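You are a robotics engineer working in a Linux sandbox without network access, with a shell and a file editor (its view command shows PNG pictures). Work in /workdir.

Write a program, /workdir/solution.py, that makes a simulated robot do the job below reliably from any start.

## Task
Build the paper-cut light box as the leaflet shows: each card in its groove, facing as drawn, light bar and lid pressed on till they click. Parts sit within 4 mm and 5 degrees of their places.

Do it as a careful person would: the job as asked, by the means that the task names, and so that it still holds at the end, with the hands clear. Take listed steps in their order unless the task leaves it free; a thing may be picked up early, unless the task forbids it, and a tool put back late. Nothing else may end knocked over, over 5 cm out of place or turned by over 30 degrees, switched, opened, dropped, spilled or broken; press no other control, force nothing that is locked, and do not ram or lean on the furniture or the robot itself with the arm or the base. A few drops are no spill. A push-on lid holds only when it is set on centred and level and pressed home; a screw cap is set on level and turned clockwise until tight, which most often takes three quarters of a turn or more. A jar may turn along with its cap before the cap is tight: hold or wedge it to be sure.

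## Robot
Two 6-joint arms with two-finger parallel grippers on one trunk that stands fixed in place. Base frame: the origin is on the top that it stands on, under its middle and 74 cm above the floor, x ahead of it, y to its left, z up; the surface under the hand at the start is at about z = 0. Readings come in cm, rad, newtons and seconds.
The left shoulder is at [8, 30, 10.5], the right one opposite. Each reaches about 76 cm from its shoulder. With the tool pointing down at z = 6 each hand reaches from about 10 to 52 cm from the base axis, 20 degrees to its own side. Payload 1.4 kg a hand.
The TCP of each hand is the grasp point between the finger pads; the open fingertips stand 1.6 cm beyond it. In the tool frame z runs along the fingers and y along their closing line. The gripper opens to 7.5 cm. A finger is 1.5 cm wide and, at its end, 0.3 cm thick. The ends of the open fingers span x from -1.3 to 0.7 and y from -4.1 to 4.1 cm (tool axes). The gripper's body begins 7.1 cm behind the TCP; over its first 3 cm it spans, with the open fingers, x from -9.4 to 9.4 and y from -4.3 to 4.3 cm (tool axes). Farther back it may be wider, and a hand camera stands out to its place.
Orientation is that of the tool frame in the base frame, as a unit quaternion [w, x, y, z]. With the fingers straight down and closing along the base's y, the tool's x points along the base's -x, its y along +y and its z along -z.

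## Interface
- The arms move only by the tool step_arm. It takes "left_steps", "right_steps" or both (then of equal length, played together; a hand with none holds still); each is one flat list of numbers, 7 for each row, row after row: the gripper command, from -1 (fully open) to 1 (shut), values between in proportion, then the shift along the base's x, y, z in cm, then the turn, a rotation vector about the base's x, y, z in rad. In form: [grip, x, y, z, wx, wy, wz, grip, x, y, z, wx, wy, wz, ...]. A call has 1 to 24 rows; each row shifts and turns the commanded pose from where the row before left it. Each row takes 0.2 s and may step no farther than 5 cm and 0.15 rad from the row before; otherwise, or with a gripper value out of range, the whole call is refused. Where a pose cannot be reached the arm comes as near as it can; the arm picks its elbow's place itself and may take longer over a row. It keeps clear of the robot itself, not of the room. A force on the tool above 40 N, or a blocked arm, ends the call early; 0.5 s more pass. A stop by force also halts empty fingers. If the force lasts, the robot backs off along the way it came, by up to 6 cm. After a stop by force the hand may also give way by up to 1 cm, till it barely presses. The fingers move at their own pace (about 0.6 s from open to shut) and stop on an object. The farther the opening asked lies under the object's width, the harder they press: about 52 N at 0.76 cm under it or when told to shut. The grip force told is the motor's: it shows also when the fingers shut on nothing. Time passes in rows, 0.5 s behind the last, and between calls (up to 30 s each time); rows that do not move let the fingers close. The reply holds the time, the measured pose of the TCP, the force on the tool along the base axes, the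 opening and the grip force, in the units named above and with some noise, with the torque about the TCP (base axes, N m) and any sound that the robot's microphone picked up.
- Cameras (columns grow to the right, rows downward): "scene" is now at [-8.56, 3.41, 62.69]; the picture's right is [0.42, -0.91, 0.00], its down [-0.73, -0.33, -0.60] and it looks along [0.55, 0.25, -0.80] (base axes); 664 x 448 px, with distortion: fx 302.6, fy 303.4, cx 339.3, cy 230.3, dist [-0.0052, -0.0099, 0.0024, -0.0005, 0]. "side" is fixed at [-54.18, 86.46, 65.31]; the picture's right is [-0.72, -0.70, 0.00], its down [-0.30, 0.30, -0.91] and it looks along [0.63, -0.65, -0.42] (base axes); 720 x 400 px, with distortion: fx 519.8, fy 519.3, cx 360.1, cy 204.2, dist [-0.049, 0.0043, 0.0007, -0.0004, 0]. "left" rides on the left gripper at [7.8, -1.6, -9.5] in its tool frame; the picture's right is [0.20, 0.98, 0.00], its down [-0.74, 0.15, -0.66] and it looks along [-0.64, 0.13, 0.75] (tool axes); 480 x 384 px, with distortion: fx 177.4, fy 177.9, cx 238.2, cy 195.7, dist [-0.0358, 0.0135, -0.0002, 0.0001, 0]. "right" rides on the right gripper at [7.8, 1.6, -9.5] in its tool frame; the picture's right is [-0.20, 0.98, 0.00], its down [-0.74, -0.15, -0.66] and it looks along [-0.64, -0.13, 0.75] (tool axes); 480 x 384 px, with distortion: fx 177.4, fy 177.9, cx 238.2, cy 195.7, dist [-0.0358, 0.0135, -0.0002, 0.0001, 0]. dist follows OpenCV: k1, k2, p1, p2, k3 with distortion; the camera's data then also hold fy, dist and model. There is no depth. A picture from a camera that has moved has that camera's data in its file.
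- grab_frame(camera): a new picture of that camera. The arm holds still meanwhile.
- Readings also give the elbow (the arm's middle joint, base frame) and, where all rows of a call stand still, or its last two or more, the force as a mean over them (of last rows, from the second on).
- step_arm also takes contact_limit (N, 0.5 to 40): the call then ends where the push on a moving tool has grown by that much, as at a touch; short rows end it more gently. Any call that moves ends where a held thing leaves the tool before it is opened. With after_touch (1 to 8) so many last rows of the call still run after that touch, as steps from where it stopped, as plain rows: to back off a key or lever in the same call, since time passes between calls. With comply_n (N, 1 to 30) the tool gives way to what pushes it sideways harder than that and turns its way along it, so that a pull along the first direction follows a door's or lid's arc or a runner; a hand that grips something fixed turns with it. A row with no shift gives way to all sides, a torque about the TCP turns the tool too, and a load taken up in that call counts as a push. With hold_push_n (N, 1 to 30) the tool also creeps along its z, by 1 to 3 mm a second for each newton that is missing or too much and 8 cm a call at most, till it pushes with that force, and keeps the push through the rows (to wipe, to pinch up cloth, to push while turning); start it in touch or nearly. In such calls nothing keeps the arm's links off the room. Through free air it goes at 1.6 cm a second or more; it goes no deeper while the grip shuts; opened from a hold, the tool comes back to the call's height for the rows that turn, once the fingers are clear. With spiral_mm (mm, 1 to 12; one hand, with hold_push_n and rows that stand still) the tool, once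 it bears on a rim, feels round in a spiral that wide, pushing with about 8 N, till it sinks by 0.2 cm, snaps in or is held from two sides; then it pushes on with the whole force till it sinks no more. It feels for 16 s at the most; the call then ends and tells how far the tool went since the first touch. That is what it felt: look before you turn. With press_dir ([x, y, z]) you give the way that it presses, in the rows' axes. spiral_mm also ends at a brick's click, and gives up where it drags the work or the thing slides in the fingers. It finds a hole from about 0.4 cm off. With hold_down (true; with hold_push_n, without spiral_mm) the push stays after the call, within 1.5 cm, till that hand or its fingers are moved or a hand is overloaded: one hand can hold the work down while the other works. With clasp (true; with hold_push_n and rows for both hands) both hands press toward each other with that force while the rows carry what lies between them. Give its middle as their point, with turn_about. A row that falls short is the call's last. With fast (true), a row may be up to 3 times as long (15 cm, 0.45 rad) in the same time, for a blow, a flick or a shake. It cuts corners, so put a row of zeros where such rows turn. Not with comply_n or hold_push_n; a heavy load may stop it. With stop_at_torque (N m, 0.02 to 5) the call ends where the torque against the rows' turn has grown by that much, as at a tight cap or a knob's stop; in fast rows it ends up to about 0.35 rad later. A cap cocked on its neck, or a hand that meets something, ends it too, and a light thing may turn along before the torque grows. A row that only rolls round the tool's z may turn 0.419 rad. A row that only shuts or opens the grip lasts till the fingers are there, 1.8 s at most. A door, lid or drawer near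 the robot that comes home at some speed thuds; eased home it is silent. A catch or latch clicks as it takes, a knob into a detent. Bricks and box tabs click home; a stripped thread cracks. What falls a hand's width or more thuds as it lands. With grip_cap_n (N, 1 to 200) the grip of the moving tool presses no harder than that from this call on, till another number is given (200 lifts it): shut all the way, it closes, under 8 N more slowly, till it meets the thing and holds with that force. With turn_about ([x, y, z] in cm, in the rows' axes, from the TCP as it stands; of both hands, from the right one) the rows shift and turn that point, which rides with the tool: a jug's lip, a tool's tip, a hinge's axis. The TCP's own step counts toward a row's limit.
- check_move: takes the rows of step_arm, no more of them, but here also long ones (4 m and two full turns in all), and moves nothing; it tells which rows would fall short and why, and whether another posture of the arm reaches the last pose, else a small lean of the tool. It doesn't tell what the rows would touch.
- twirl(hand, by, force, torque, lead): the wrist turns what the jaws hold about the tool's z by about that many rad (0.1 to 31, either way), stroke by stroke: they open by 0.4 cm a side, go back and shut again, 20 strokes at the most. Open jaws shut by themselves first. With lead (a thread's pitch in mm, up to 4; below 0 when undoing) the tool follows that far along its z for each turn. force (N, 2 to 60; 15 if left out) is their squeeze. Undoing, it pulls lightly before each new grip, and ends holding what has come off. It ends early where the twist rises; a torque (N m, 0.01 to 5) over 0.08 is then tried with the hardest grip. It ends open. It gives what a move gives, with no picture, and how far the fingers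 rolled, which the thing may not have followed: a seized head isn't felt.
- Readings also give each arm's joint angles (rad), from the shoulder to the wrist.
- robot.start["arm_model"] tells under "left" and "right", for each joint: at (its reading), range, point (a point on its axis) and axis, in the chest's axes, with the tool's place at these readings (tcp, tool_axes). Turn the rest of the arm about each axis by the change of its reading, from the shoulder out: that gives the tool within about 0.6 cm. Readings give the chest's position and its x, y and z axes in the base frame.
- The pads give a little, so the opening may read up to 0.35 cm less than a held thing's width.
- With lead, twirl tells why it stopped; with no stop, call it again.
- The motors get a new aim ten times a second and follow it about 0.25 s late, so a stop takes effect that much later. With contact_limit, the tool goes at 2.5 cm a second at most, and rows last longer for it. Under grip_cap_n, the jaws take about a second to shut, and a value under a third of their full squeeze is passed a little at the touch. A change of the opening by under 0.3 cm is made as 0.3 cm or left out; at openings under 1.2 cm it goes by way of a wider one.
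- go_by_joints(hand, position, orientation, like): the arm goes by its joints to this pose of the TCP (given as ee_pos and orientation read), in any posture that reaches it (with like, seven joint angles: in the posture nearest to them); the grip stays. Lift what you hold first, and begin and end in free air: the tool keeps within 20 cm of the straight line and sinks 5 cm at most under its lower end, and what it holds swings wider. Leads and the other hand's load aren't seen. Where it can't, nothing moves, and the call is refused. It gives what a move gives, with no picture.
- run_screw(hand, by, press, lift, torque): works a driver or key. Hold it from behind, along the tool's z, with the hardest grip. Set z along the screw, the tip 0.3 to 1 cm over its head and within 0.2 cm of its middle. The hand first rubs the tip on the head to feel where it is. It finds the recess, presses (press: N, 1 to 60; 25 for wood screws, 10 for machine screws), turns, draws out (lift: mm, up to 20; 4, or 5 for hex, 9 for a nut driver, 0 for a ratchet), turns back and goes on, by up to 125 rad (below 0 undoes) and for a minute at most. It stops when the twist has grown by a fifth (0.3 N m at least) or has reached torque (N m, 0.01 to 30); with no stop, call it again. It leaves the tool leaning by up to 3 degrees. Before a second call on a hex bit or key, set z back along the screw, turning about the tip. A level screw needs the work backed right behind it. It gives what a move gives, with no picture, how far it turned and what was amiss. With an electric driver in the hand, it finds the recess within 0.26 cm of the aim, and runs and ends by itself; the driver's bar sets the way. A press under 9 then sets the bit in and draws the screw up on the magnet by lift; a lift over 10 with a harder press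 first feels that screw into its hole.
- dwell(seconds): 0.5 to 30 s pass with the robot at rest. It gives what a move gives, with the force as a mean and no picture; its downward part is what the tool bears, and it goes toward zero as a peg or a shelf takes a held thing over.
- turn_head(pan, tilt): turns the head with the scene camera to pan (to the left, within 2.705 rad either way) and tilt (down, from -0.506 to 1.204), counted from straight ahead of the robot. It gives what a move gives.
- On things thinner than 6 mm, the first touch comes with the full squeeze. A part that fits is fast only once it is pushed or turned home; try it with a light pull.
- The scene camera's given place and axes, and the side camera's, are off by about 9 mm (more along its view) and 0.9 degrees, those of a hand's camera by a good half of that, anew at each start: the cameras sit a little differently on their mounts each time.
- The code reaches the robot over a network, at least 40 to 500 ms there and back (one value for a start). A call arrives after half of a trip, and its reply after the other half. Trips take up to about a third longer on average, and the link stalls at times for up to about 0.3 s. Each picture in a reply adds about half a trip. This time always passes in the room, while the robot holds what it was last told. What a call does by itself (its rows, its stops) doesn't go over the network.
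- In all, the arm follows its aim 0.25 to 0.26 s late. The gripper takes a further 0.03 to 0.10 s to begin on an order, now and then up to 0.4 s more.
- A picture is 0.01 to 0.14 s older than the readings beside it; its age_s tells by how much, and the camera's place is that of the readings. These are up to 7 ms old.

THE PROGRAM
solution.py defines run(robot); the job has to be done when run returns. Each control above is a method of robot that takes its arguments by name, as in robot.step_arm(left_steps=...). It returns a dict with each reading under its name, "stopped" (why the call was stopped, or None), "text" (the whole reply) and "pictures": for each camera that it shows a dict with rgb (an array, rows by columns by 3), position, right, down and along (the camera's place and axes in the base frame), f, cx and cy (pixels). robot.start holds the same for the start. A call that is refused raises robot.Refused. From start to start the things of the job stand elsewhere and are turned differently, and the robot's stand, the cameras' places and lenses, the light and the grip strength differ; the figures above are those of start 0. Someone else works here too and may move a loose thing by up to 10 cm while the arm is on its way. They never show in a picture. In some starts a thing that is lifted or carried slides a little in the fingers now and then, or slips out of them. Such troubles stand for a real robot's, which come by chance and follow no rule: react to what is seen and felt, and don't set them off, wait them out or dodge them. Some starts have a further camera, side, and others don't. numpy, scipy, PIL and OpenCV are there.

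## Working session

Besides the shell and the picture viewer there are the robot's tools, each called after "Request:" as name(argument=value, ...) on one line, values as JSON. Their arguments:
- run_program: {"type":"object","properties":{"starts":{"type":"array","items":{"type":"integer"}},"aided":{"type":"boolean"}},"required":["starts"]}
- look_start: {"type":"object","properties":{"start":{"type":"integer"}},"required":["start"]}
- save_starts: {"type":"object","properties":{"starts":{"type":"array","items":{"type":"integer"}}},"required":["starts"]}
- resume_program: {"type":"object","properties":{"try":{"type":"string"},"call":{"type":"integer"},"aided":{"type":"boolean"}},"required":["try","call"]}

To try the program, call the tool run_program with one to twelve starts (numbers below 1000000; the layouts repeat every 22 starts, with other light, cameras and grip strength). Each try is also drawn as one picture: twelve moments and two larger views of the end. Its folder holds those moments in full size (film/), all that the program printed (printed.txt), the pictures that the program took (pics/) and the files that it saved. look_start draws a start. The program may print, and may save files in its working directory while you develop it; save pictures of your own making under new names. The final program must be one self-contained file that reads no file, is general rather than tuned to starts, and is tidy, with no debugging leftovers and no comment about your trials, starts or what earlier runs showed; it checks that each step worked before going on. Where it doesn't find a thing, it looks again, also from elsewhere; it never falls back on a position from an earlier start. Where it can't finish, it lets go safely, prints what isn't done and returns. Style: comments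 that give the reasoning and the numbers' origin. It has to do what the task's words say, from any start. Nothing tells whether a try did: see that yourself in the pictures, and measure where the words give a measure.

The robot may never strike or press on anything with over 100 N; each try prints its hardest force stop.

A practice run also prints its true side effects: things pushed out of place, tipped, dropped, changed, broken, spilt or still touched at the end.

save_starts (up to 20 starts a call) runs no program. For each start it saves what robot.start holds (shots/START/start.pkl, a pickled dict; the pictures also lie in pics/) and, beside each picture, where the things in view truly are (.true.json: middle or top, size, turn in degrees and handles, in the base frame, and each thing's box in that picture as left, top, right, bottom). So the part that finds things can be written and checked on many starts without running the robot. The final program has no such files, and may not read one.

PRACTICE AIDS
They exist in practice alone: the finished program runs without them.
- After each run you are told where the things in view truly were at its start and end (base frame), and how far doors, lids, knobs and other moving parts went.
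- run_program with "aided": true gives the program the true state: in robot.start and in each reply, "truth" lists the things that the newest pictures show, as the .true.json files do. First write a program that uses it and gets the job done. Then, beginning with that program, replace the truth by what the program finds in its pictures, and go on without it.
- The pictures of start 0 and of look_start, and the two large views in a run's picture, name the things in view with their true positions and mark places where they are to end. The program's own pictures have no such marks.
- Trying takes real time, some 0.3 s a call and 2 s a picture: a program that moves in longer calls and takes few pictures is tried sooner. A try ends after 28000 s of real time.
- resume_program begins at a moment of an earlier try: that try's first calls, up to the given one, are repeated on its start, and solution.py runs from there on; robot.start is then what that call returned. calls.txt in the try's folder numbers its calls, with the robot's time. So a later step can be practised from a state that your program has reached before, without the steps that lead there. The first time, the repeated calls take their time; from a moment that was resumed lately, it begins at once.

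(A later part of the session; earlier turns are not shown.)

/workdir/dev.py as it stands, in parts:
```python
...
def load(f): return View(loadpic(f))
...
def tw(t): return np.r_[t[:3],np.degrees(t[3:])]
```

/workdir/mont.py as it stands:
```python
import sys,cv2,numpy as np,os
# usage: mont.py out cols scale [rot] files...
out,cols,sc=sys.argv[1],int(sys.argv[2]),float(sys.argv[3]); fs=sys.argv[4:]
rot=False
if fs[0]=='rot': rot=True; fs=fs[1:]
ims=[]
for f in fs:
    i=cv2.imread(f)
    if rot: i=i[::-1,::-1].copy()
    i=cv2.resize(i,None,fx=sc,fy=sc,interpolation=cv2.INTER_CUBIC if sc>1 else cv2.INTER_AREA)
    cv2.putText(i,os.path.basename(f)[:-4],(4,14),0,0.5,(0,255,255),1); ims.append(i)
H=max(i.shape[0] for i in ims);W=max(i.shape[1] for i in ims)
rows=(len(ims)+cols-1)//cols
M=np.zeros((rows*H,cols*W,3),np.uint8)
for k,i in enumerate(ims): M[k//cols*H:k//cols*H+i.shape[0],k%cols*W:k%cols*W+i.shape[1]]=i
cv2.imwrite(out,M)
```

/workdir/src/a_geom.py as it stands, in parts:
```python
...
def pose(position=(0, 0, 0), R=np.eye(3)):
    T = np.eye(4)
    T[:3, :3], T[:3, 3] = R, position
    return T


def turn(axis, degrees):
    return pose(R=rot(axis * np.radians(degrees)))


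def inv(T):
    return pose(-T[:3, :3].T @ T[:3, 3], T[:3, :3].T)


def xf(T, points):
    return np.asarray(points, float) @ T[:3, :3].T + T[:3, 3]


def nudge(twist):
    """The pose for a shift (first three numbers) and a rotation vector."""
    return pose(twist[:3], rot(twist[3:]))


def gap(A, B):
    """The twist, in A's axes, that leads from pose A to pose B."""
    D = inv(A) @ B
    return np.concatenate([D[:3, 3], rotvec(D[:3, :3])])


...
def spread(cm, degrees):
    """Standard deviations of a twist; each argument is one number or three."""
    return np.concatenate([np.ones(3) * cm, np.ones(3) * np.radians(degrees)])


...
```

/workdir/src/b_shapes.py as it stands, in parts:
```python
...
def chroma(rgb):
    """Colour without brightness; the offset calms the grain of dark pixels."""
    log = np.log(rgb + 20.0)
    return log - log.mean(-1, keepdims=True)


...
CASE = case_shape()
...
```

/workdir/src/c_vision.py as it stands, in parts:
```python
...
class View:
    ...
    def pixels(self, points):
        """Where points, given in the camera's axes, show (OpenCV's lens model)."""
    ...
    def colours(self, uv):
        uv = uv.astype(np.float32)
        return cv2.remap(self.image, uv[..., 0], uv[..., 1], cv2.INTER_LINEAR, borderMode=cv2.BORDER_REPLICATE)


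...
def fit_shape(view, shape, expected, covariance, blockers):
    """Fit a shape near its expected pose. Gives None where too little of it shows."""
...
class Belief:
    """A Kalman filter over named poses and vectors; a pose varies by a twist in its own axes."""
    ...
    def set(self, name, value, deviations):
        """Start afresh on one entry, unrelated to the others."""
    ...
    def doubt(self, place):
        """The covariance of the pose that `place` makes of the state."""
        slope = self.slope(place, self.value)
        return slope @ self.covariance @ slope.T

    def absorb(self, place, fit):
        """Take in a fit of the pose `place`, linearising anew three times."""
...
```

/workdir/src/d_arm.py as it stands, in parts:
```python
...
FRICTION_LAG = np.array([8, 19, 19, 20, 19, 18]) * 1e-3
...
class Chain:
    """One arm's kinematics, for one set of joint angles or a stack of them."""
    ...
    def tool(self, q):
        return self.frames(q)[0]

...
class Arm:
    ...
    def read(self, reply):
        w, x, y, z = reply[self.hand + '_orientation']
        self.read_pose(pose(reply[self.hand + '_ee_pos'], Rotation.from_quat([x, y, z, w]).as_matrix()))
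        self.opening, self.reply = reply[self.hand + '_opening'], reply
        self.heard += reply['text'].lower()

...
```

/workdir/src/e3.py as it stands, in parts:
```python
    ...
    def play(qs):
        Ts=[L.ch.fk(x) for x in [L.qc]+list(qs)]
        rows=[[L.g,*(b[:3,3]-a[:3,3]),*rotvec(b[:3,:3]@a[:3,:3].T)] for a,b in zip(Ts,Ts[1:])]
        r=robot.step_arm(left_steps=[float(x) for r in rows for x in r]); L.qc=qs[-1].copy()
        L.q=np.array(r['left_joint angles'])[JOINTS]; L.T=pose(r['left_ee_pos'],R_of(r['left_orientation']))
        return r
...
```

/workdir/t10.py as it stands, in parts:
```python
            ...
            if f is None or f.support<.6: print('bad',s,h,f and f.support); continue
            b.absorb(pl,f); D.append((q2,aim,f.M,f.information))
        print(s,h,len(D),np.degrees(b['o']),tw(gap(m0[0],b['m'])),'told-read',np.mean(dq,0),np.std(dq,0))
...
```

```bash
cd /workdir && sed -i 's/D.append((q2,aim,f.M,f.information))/D.append((q2,aim,f.M,f.information,q))/' t10.py && python t10.py >/dev/null && cat > t11.py <<'E'
exec(open('dev.py').read())
from scipy.optimize import least_squares
W=pose([25,13,.9]); ALL=pickle.load(open('cal.pkl','rb'))
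for s,h,_,st,m0,D in ALL:
    ch=Chain(st,h); print('==',s,h)
    Ls=[np.linalg.cholesky(d[3]).T for d in D]; Lm=np.linalg.cholesky(m0[1])
    for src in (0,4):
      Q=np.array([d[src] for d in D]); LE=np.clip(np.array([d[1]-d[4] for d in D])/FRICTION_LAG,-1,1); Qm=Q[:15].mean(0)
      for name,sel,u in (('fine',range(15),(0,0,1,0)),('fine+bl',range(15),(0,1,1,0)),('all',range(27),(0,0,0,0)),('all+base',range(27),(0,0,1,0)),('all+gain',range(27),(1,0,0,0)),('all+gain+bl',range(27),(1,1,0,0)),('all+gain+bl+base',range(27),(1,1,1,0)),('all+gain+bl+base+quad',range(27),(1,1,1,1))):
        if src==0 and name not in('fine+bl','all+gain+bl+base'): continue
        def un(z): return z[:6]*.04,Lm@z[6:12],z[12:18]*.03*u[0],z[18:24]*.005*u[1],z[24:30]*spread(.5,1)*u[2],z[30:]*.03*u[3]
        def errs(z):
            o,m,g,bl,ba,qu=un(z); T=nudge(ba)@ch.tool(Q+o+g*(Q-Qm)+bl*LE+qu*(Q-Qm)**2)@m0[0]@nudge(m)
            return np.array([gap(D[i][2],inv(T[i])@W) for i in sel])
        r=least_squares(lambda z:np.r_[np.concatenate([Ls[i]@e for i,e in zip(sel,errs(z))]),z],np.zeros(36),max_nfev=8); o,m,g,bl,ba,qu=un(r.x)
        e=errs(r.x); p=e[:,:3]+np.cross(e[:,3:],[0,0,10.6])
        print(src,name,'chi2/n %.1f'%(2*r.cost/6/len(sel)),'rim mm',p.std(0)*10,*(('o',np.degrees(o)) if 'all' in name else ()),*(('g',(g*100).round(1)) if u[0] else ()),*(('bl',(bl*1e3).round(1)) if u[1] else ()),*(('base',tw(ba)) if 'base' in name else ()))
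E
python t11.py
```

```text
== 0 left
0 fine+bl chi2/n 1.0 rim mm [0.1  0.31 0.13] bl [-2.4 -0.  -0.5 -0.7 -1.6 -1.2]
0 all+gain+bl+base chi2/n 3.3 rim mm [0.3  0.48 0.32] o [ 1.04  0.88 -0.92 -3.53 -0.08 -1.03] g [-0.4  0.6  0.6 -0.2 -1.1  0.6] bl [-3.2 -0.3 -0.2 -0.4 -1.9 -1.2] base [-0.97 -0.24 -0.46  0.56 -0.97  1.78]
4 fine chi2/n 9.1 rim mm [0.39 0.42 0.29]
4 fine+bl chi2/n 1.7 rim mm [0.14 0.3  0.14] bl [-2.3 -0.4 -0.9 -0.7 -0.7 -0.2]
4 all chi2/n 70.5 rim mm [0.56 1.49 1.27] o [ 1.37 -2.08  2.27 -4.49 -1.07  4.76]
4 all+base chi2/n 22.4 rim mm [0.54 0.66 0.43] o [ 0.58 -0.25  0.6  -4.52 -0.41 -0.32] base [-0.8  -0.36 -0.52  1.16 -0.99  1.45]
4 all+gain chi2/n 43.0 rim mm [0.67 1.   0.36] o [ 1.54 -4.08  4.01 -6.22 -1.24  2.8 ] g [ 2.5  5.3  0.1 -0.1  1.  -3.4]
4 all+gain+bl chi2/n 26.9 rim mm [0.52 0.99 0.46] o [ 1.59 -3.94  3.82 -5.82 -1.11  1.95] g [ 3.4  4.1 -0.8 -0.2  1.  -2.6] bl [-3.7  0.3  0.8  0.5 -1.6 -1.4]
4 all+gain+bl+base chi2/n 5.9 rim mm [0.39 0.55 0.43] o [ 0.99  1.85 -1.7  -3.1   0.02 -1.03] g [-1.3  0.4  1.1  0.2 -1.6  0.9] bl [-3.3 -0.7 -0.4 -0.3 -1.1 -0.1] base [-0.96 -0.16 -0.44  0.54 -1.35  1.79]
4 all+gain+bl+base+quad chi2/n 4.6 rim mm [0.34 0.54 0.45] o [ 0.94  2.31 -2.23 -2.45  0.04 -1.25] g [-1.6  0.7  1.5  0.7 -4.2 -1.9] bl [-3.4 -0.5 -0.5 -0.3 -1.   0.1] base [-0.92 -0.22 -0.44  0.16 -1.52  1.7 ]
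== 0 right
0 fine+bl chi2/n 5.6 rim mm [0.33 0.33 0.26] bl [-3.7 -0.1  0.7 -0.3 -2.4  0.1]
0 all+gain+bl+base chi2/n 8.6 rim mm [0.41 0.32 0.31] o [ 0.39 -2.29  1.97 -3.31 -0.6   1.28] g [ 0.1  1.3  0.1  0.3 -1.2  0.1] bl [-3.8 -0.9 -0.3 -0.6 -3.   0.4] base [-0.34 -0.08 -0.77 -2.07 -0.46 -0.68]
4 fine chi2/n 41.3 rim mm [0.95 0.51 0.44]
4 fine+bl chi2/n 6.4 rim mm [0.35 0.35 0.22] bl [-3.4 -0.4  0.1 -0.2 -2.2  0.2]
4 all chi2/n 61.6 rim mm [1.05 0.65 0.49] o [ 0.83 -0.51  0.84 -2.75 -0.71  5.04]
4 all+base chi2/n 48.6 rim mm [0.98 0.61 0.59] o [ 0.06 -0.46  1.41 -2.69 -0.66  2.67] base [-0.48  0.86 -0.11  0.26 -0.86 -0.65]
4 all+gain chi2/n 52.4 rim mm [1.02 0.7  0.46] o [ 1.03 -0.57  1.71 -4.07 -0.56  3.79] g [-2.7  0.1  0.2  1.5  0.4 -1.4]
4 all+gain+bl chi2/n 17.3 rim mm [0.51 0.51 0.33] o [ 1.05 -0.65  1.26 -2.85 -0.25  2.74] g [-0.8  1.4  0.4  0.3 -1.  -0. ] bl [-3.6 -1.  -0.4 -0.4 -3.  -0.7]
4 all+gain+bl+base chi2/n 9.5 rim mm [0.44 0.27 0.28] o [ 0.4  -1.82  2.02 -3.27 -0.49  1.25] g [-0.1  1.3 -0.   0.1 -0.8  0.1] bl [-3.8 -1.  -0.5 -0.4 -2.7 -0.7] base [-0.39  0.23 -0.56 -1.26 -0.57 -0.65]
4 all+gain+bl+base+quad chi2/n 8.0 rim mm [0.4  0.3  0.25] o [ 0.55  0.11  1.4  -3.07 -0.16  1.2 ] g [ 0.4  1.8  0.6  0.7 -0.8  1.4] bl [-3.6 -1.  -0.5 -0.4 -2.4  0. ] base [-0.43  0.38  0.09  0.26 -1.04 -0.64]
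== 5 left
0 fine+bl chi2/n 1.8 rim mm [0.16 0.34 0.19] bl [-3.  -2.  -1.3 -1.5 -1.8 -2.7]
0 all+gain+bl+base chi2/n 2.9 rim mm [0.23 0.3  0.17] o [-0.73  0.92 -0.49  2.19  1.03 -0.24] g [-0.6 -0.9 -0.4 -0.9 -1.2 -0.1] bl [-3.3 -1.9 -0.9 -1.1 -2.4 -2.3] base [ 0.5  -0.01 -0.72  0.29 -1.43 -0.87]
4 fine chi2/n 11.4 rim mm [0.48 0.49 0.26]
4 fine+bl chi2/n 1.9 rim mm [0.16 0.4  0.22] bl [-2.7 -1.2 -1.3 -1.5 -1.1 -2. ]
4 all chi2/n 55.9 rim mm [0.78 1.12 0.77] o [-0.16  0.37 -0.29  1.09  1.13 -1.1 ]
4 all+base chi2/n 19.5 rim mm [0.56 0.51 0.56] o [-1.35  0.47  0.86  1.52  0.84 -0.14] base [ 0.6  -0.38 -0.61  0.09 -2.   -1.13]
4 all+gain chi2/n 25.0 rim mm [0.63 0.63 0.49] o [ 0.09  1.16 -0.94  1.48  1.59  0.28] g [-3.3 -2.2 -0.2 -1.6 -1.2 -0.3]
4 all+gain+bl chi2/n 10.2 rim mm [0.4  0.39 0.42] o [ 0.04  1.39 -1.15  1.97  1.65 -0.49] g [-2.5 -3.6 -0.3 -0.8 -1.2  0.8] bl [-3.8 -0.8 -1.  -1.2 -1.9 -2.2]
4 all+gain+bl+base chi2/n 5.3 rim mm [0.32 0.32 0.19] o [-0.41  2.31 -1.04  1.87  1.02 -0.16] g [-2.1 -2.6 -0.5 -0.6 -0.6  0.3] bl [-3.6 -1.2 -0.8 -0.9 -1.7 -2.1] base [ 0.35  0.17 -0.46 -0.1  -1.84 -0.54]
4 all+gain+bl+base+quad chi2/n 4.7 rim mm [0.29 0.33 0.25] o [-0.7   1.89 -0.33  1.81  1.11 -0.15] g [-1.5 -1.1 -0.3 -0.3 -1.7 -1.4] bl [-3.7 -1.4 -0.9 -1.1 -1.7 -1.8] base [ 0.45  0.03 -0.31 -0.16 -2.02 -0.76]
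== 5 right
0 fine+bl chi2/n 5.1 rim mm [0.34 0.18 0.19] bl [-4.2 -1.3 -0.2 -0.9 -2.2 -1.7]
0 all+gain+bl+base chi2/n 4.9 rim mm [0.32 0.29 0.28] o [-2.16  0.92 -0.06  4.19 -1.28 -1.43] g [ 1.   0.5 -0.2 -1.2 -0.8  0.1] bl [-3.8 -1.5 -0.1 -0.8 -2.1 -0.6] base [ 0.91 -0.05 -1.02 -0.34 -1.94  1.39]
4 fine chi2/n 86.3 rim mm [1.47 0.68 0.61]
4 fine+bl chi2/n 10.9 rim mm [0.44 0.22 0.3 ] bl [-4.2 -1.3  0.2 -0.  -1.  -5.2]
4 all chi2/n 117.0 rim mm [1.47 1.14 1.01] o [-1.45  0.52  0.74  2.3  -0.33 -1.05]
4 all+base chi2/n 89.6 rim mm [1.36 0.71 0.81] o [-2.67  3.54  1.05  3.91 -1.3   1.89] base [ 1.11  0.97  0.52  3.53 -3.25  2.35]
4 all+gain chi2/n 102.4 rim mm [1.39 1.   0.84] o [-1.43  2.09 -0.28  2.28 -1.12 -1.79] g [-1.8 -2.3  0.2  0.7  2.3  1.3]
4 all+gain+bl chi2/n 24.3 rim mm [0.57 0.83 0.59] o [-1.55  2.15 -1.07  3.85 -0.78 -3.35] g [ 2.  -1.8 -0.3 -1.3  0.6  2.3] bl [-4.1 -1.4 -0.1 -0.1 -0.8 -2.3]
4 all+gain+bl+base chi2/n 9.2 rim mm [0.41 0.3  0.36] o [-2.13  2.09 -0.24  4.14 -1.39 -1.17] g [ 0.6  0.3  0.1 -0.8 -0.7  1. ] bl [-4.1 -1.2  0.3  0.4 -0.9 -3.3] base [ 1.02 -0.09 -0.55  0.55 -2.36  1.62]
4 all+gain+bl+base+quad chi2/n 8.1 rim mm [0.38 0.35 0.32] o [-2.26  0.97  0.71  3.91 -1.4  -1.22] g [ 0.8  1.3 -0.2 -0.6 -1.1 -0. ] bl [-4.1 -1.5  0.2  0.2 -1.1 -3.6] base [ 1.1   0.04 -0.76  0.26 -2.22  1.82]
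== 14 left
0 fine+bl chi2/n 2.6 rim mm [0.23 0.2  0.12] bl [-3.5 -1.5 -0.4 -0.5 -1.9  0.4]
0 all+gain+bl+base chi2/n 2.3 rim mm [0.23 0.28 0.21] o [-0.59  0.24  0.27  2.34  2.12  1.75] g [ 0.4  0.7 -0.3 -1.7 -1.2 -0.7] bl [-3.3 -1.6 -0.5 -0.6 -2.1  0.1] base [ 0.64 -0.13 -0.46 -0.31 -1.36 -1.26]
4 fine chi2/n 11.0 rim mm [0.44 0.49 0.35]
4 fine+bl chi2/n 3.8 rim mm [0.29 0.18 0.13] bl [-3.6 -1.7 -0.2 -0.3 -1.6 -1.4]
4 all chi2/n 54.2 rim mm [0.7  1.23 0.87] o [-0.02  0.41 -0.47  1.51  2.21  0.56]
4 all+base chi2/n 18.5 rim mm [0.51 0.52 0.5 ] o [-0.82 -0.18  0.37  2.23  1.84  1.41] base [ 0.62 -0.2  -0.73  0.16 -1.27 -1.19]
4 all+gain chi2/n 26.5 rim mm [0.56 0.68 0.5 ] o [ 0.12  1.42 -1.77  2.7   2.75  1.23] g [-3.1 -3.1 -0.4 -1.8 -2.3  0.7]
4 all+gain+bl chi2/n 15.2 rim mm [0.4  0.52 0.43] o [ 0.08  1.43 -1.86  2.95  2.84  0.85] g [-2.5 -3.5 -0.7 -2.2 -2.3  1.2] bl [-3.3 -1.4 -0.7 -0.5 -1.3 -2. ]
4 all+gain+bl+base chi2/n 5.5 rim mm [0.33 0.4  0.25] o [-0.36  1.09 -0.46  2.5   2.05  1.6 ] g [-0.6 -0.5 -0.9 -2.  -1.2 -0.3] bl [-3.3 -2.  -0.3 -0.1 -1.1 -1.5] base [ 0.61  0.06 -0.34 -0.68 -1.75 -1.15]
4 all+gain+bl+base+quad chi2/n 3.7 rim mm [0.33 0.28 0.24] o [-0.33  1.85 -0.95  3.27  2.32  1.28] g [-0.8 -0.2 -0.6 -1.2 -4.4 -1.4] bl [-3.6 -1.7 -0.2 -0.1 -1.2 -1. ] base [ 0.65 -0.06 -0.15 -1.31 -2.05 -1.32]
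== 14 right
0 fine+bl chi2/n 1.9 rim mm [0.17 0.24 0.21] bl [-3.7 -0.4 -0.2 -0.5 -2.6 -0.7]
0 all+gain+bl+base chi2/n 3.4 rim mm [0.25 0.29 0.29] o [ 0.89  0.17  1.5  -2.76  0.4   2.59] g [-0.2  0.1 -0.9 -0.6 -0.9 -0.1] bl [-3.7 -0.7 -0.1 -0.3 -2.7 -0.2] base [-0.21  0.    0.14  0.32 -1.14 -0.27]
4 fine chi2/n 52.6 rim mm [1.04 0.57 0.59]
4 fine+bl chi2/n 5.0 rim mm [0.26 0.32 0.43] bl [-3.6 -0.3  0.3 -0.1 -2.1 -0.4]
4 all chi2/n 71.7 rim mm [1.04 0.85 0.68] o [ 1.   -0.7   0.58 -1.7   0.    6.39]
4 all+base chi2/n 67.7 rim mm [1.05 0.79 0.69] o [ 0.13  4.41  0.41 -1.79 -0.01  4.73] base [-0.16  0.83  1.54  4.46 -2.96  0.25]
4 all+gain chi2/n 65.1 rim mm [1.07 0.89 0.57] o [ 1.24 -1.46  3.18 -4.57  0.15  4.16] g [-1.8  0.5 -0.4  2.6  1.5 -1.1]
4 all+gain+bl chi2/n 15.5 rim mm [0.37 0.65 0.56] o [ 1.33 -1.53  2.59 -3.13  0.52  2.68] g [ 0.1  1.  -0.8  0.4 -0.2  0.4] bl [-3.9  0.3  0.7  0.3 -1.9 -1.4]
4 all+gain+bl+base chi2/n 12.1 rim mm [0.35 0.58 0.54] o [ 0.64  0.38  3.72 -4.04  0.25  2.79] g [-0.   0.6 -1.4  0.4 -0.6  0.4] bl [-3.9  0.1  0.6  0.3 -2.  -1.8] base [ 0.02  0.23  0.93  1.55 -1.86  0.34]
4 all+gain+bl+base+quad chi2/n 9.2 rim mm [0.3  0.61 0.5 ] o [ 0.68  2.72  2.55 -3.15  0.56  2.47] g [ 1.1  1.1 -0.9 -0.9 -0.5  2.8] bl [-3.7  0.3  0.7  0.6 -1.7 -0.9] base [-0.04  0.5   1.55  3.47 -2.44  0.44]
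```

```bash
cd /workdir
cat > t12.py <<'E'
exec(open('dev.py').read())
def truth(s): return {t['name']:t for f in glob.glob(f'shots/{s}/pics/*.true.json') for t in json.load(open(f))['things']}
R={}
for s in range(40):
    tr=truth(s); v=load(f'shots/{s}/pics/000_scene'); c=tr['light box case']['centre']; W=pose(c[:2]+[.9])
    b=Belief(); b.set('h',np.eye(4),spread((.6,.6,.9),.6)); pl=lambda x:inv(v.told@x['h'])@W
    f=fit_shape(v,CASE,pl(b.value),b.doubt(pl),[]); b.absorb(pl,f); M=inv(v.told@b['h']); R.setdefault('h',[]).append(np.r_[tw(gap(np.eye(4),b['h'])),f.support])
    def col(n,P): R.setdefault(n,[]).append(np.median(v.colours(v.pixels(xf(M,P))[None])[0],0))
    for n,t in tr.items():
        if 'layer' in n or 'mount' in n: col(n,np.array(t['centre'])+[0,0,4.2]+np.linspace(-6,-1,9)[:,None]*Y)
    L=pose(tr['light box lid']['centre'][:2]+[2]); col('lid',xf(L,[[4,4,0],[4,-4,0],[0,5,0]]))
    col('case',xf(W,[[0,0,.4],[2,2,.4],[2,-2,.4]])); col('mat',xf(W,[[-8,-10,0],[0,-11,0],[-5,-11,0]]))
    if s in(0,1,2,7,12,17,20,21,14):
        t=tr['battery light bar']; col('bar',xf(pose(t['centre'])@turn(Z,t['yaw']),[[x,0,.8] for x in((2,3,4) if t['yaw']<0 else (-4,-5,-6))]))
h=np.array(R.pop('h')); print(h.mean(0),h.std(0),h[:,-1].min())
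for n,c in R.items():
    c=np.array(c); print(n,np.median(c,0).round(),'chroma',np.median(chroma(c),0),chroma(c).std(0),'bright',np.percentile(c.mean(1),[0,50,100]))
E
python t12.py; python mont.py v/a.png 2 1.4 $(ls runs/009_start5/pics/*scene.png | tail -4)
```

```text
[-0.14  0.07 -0.06 -0.05  0.13 -0.15  0.73] [0.52 0.39 1.02 0.36 0.44 0.48 0.04] 0.6464600096775751
scalloped mount [97. 94. 83.] chroma [ 0.06  0.03 -0.08] [0.03 0.01 0.03] bright [ 67.59  90.95 115.69]
grass layer [48. 90. 25.] chroma [-0.02  0.46 -0.44] [0.03 0.03 0.05] bright [45.18 54.74 68.11]
owl layer [152.  97. 104.] chroma [ 0.25 -0.14 -0.11] [0.03 0.01 0.02] bright [ 88.94 117.49 146.51]
tree layer [127.  72.   6.] chroma [ 0.74  0.26 -1.01] [0.03 0.02 0.04] bright [57.21 68.33 85.13]
fir layer [35. 74. 69.] chroma [-0.32  0.18  0.14] [0.13 0.07 0.07] bright [48.07 58.48 81.11]
hill layer [72. 46. 94.] chroma [ 0.05 -0.29  0.25] [0.03 0.03 0.02] bright [59.68 71.14 89.95]
sky layer [ 5. 34. 74.] chroma [-0.7   0.07  0.63] [0.03 0.01 0.02] bright [25.01 37.68 47.58]
lid [218. 148. 148.] chroma [ 0.24 -0.11 -0.12] [0.02 0.01 0.02] bright [152.45 169.94 203.04]
case [203. 196. 174.] chroma [ 0.06  0.02 -0.08] [0.02 0.01 0.02] bright [171.07 191.94 226.26]
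mat [54. 82. 73.] chroma [-0.19  0.14  0.05] [0.03 0.01 0.02] bright [55.62 69.11 91.07]
bar [161. 161. 161.] chroma [ 0.    0.01 -0.01] [0.01 0.01 0.01] bright [129.38 161.39 196.27]
```

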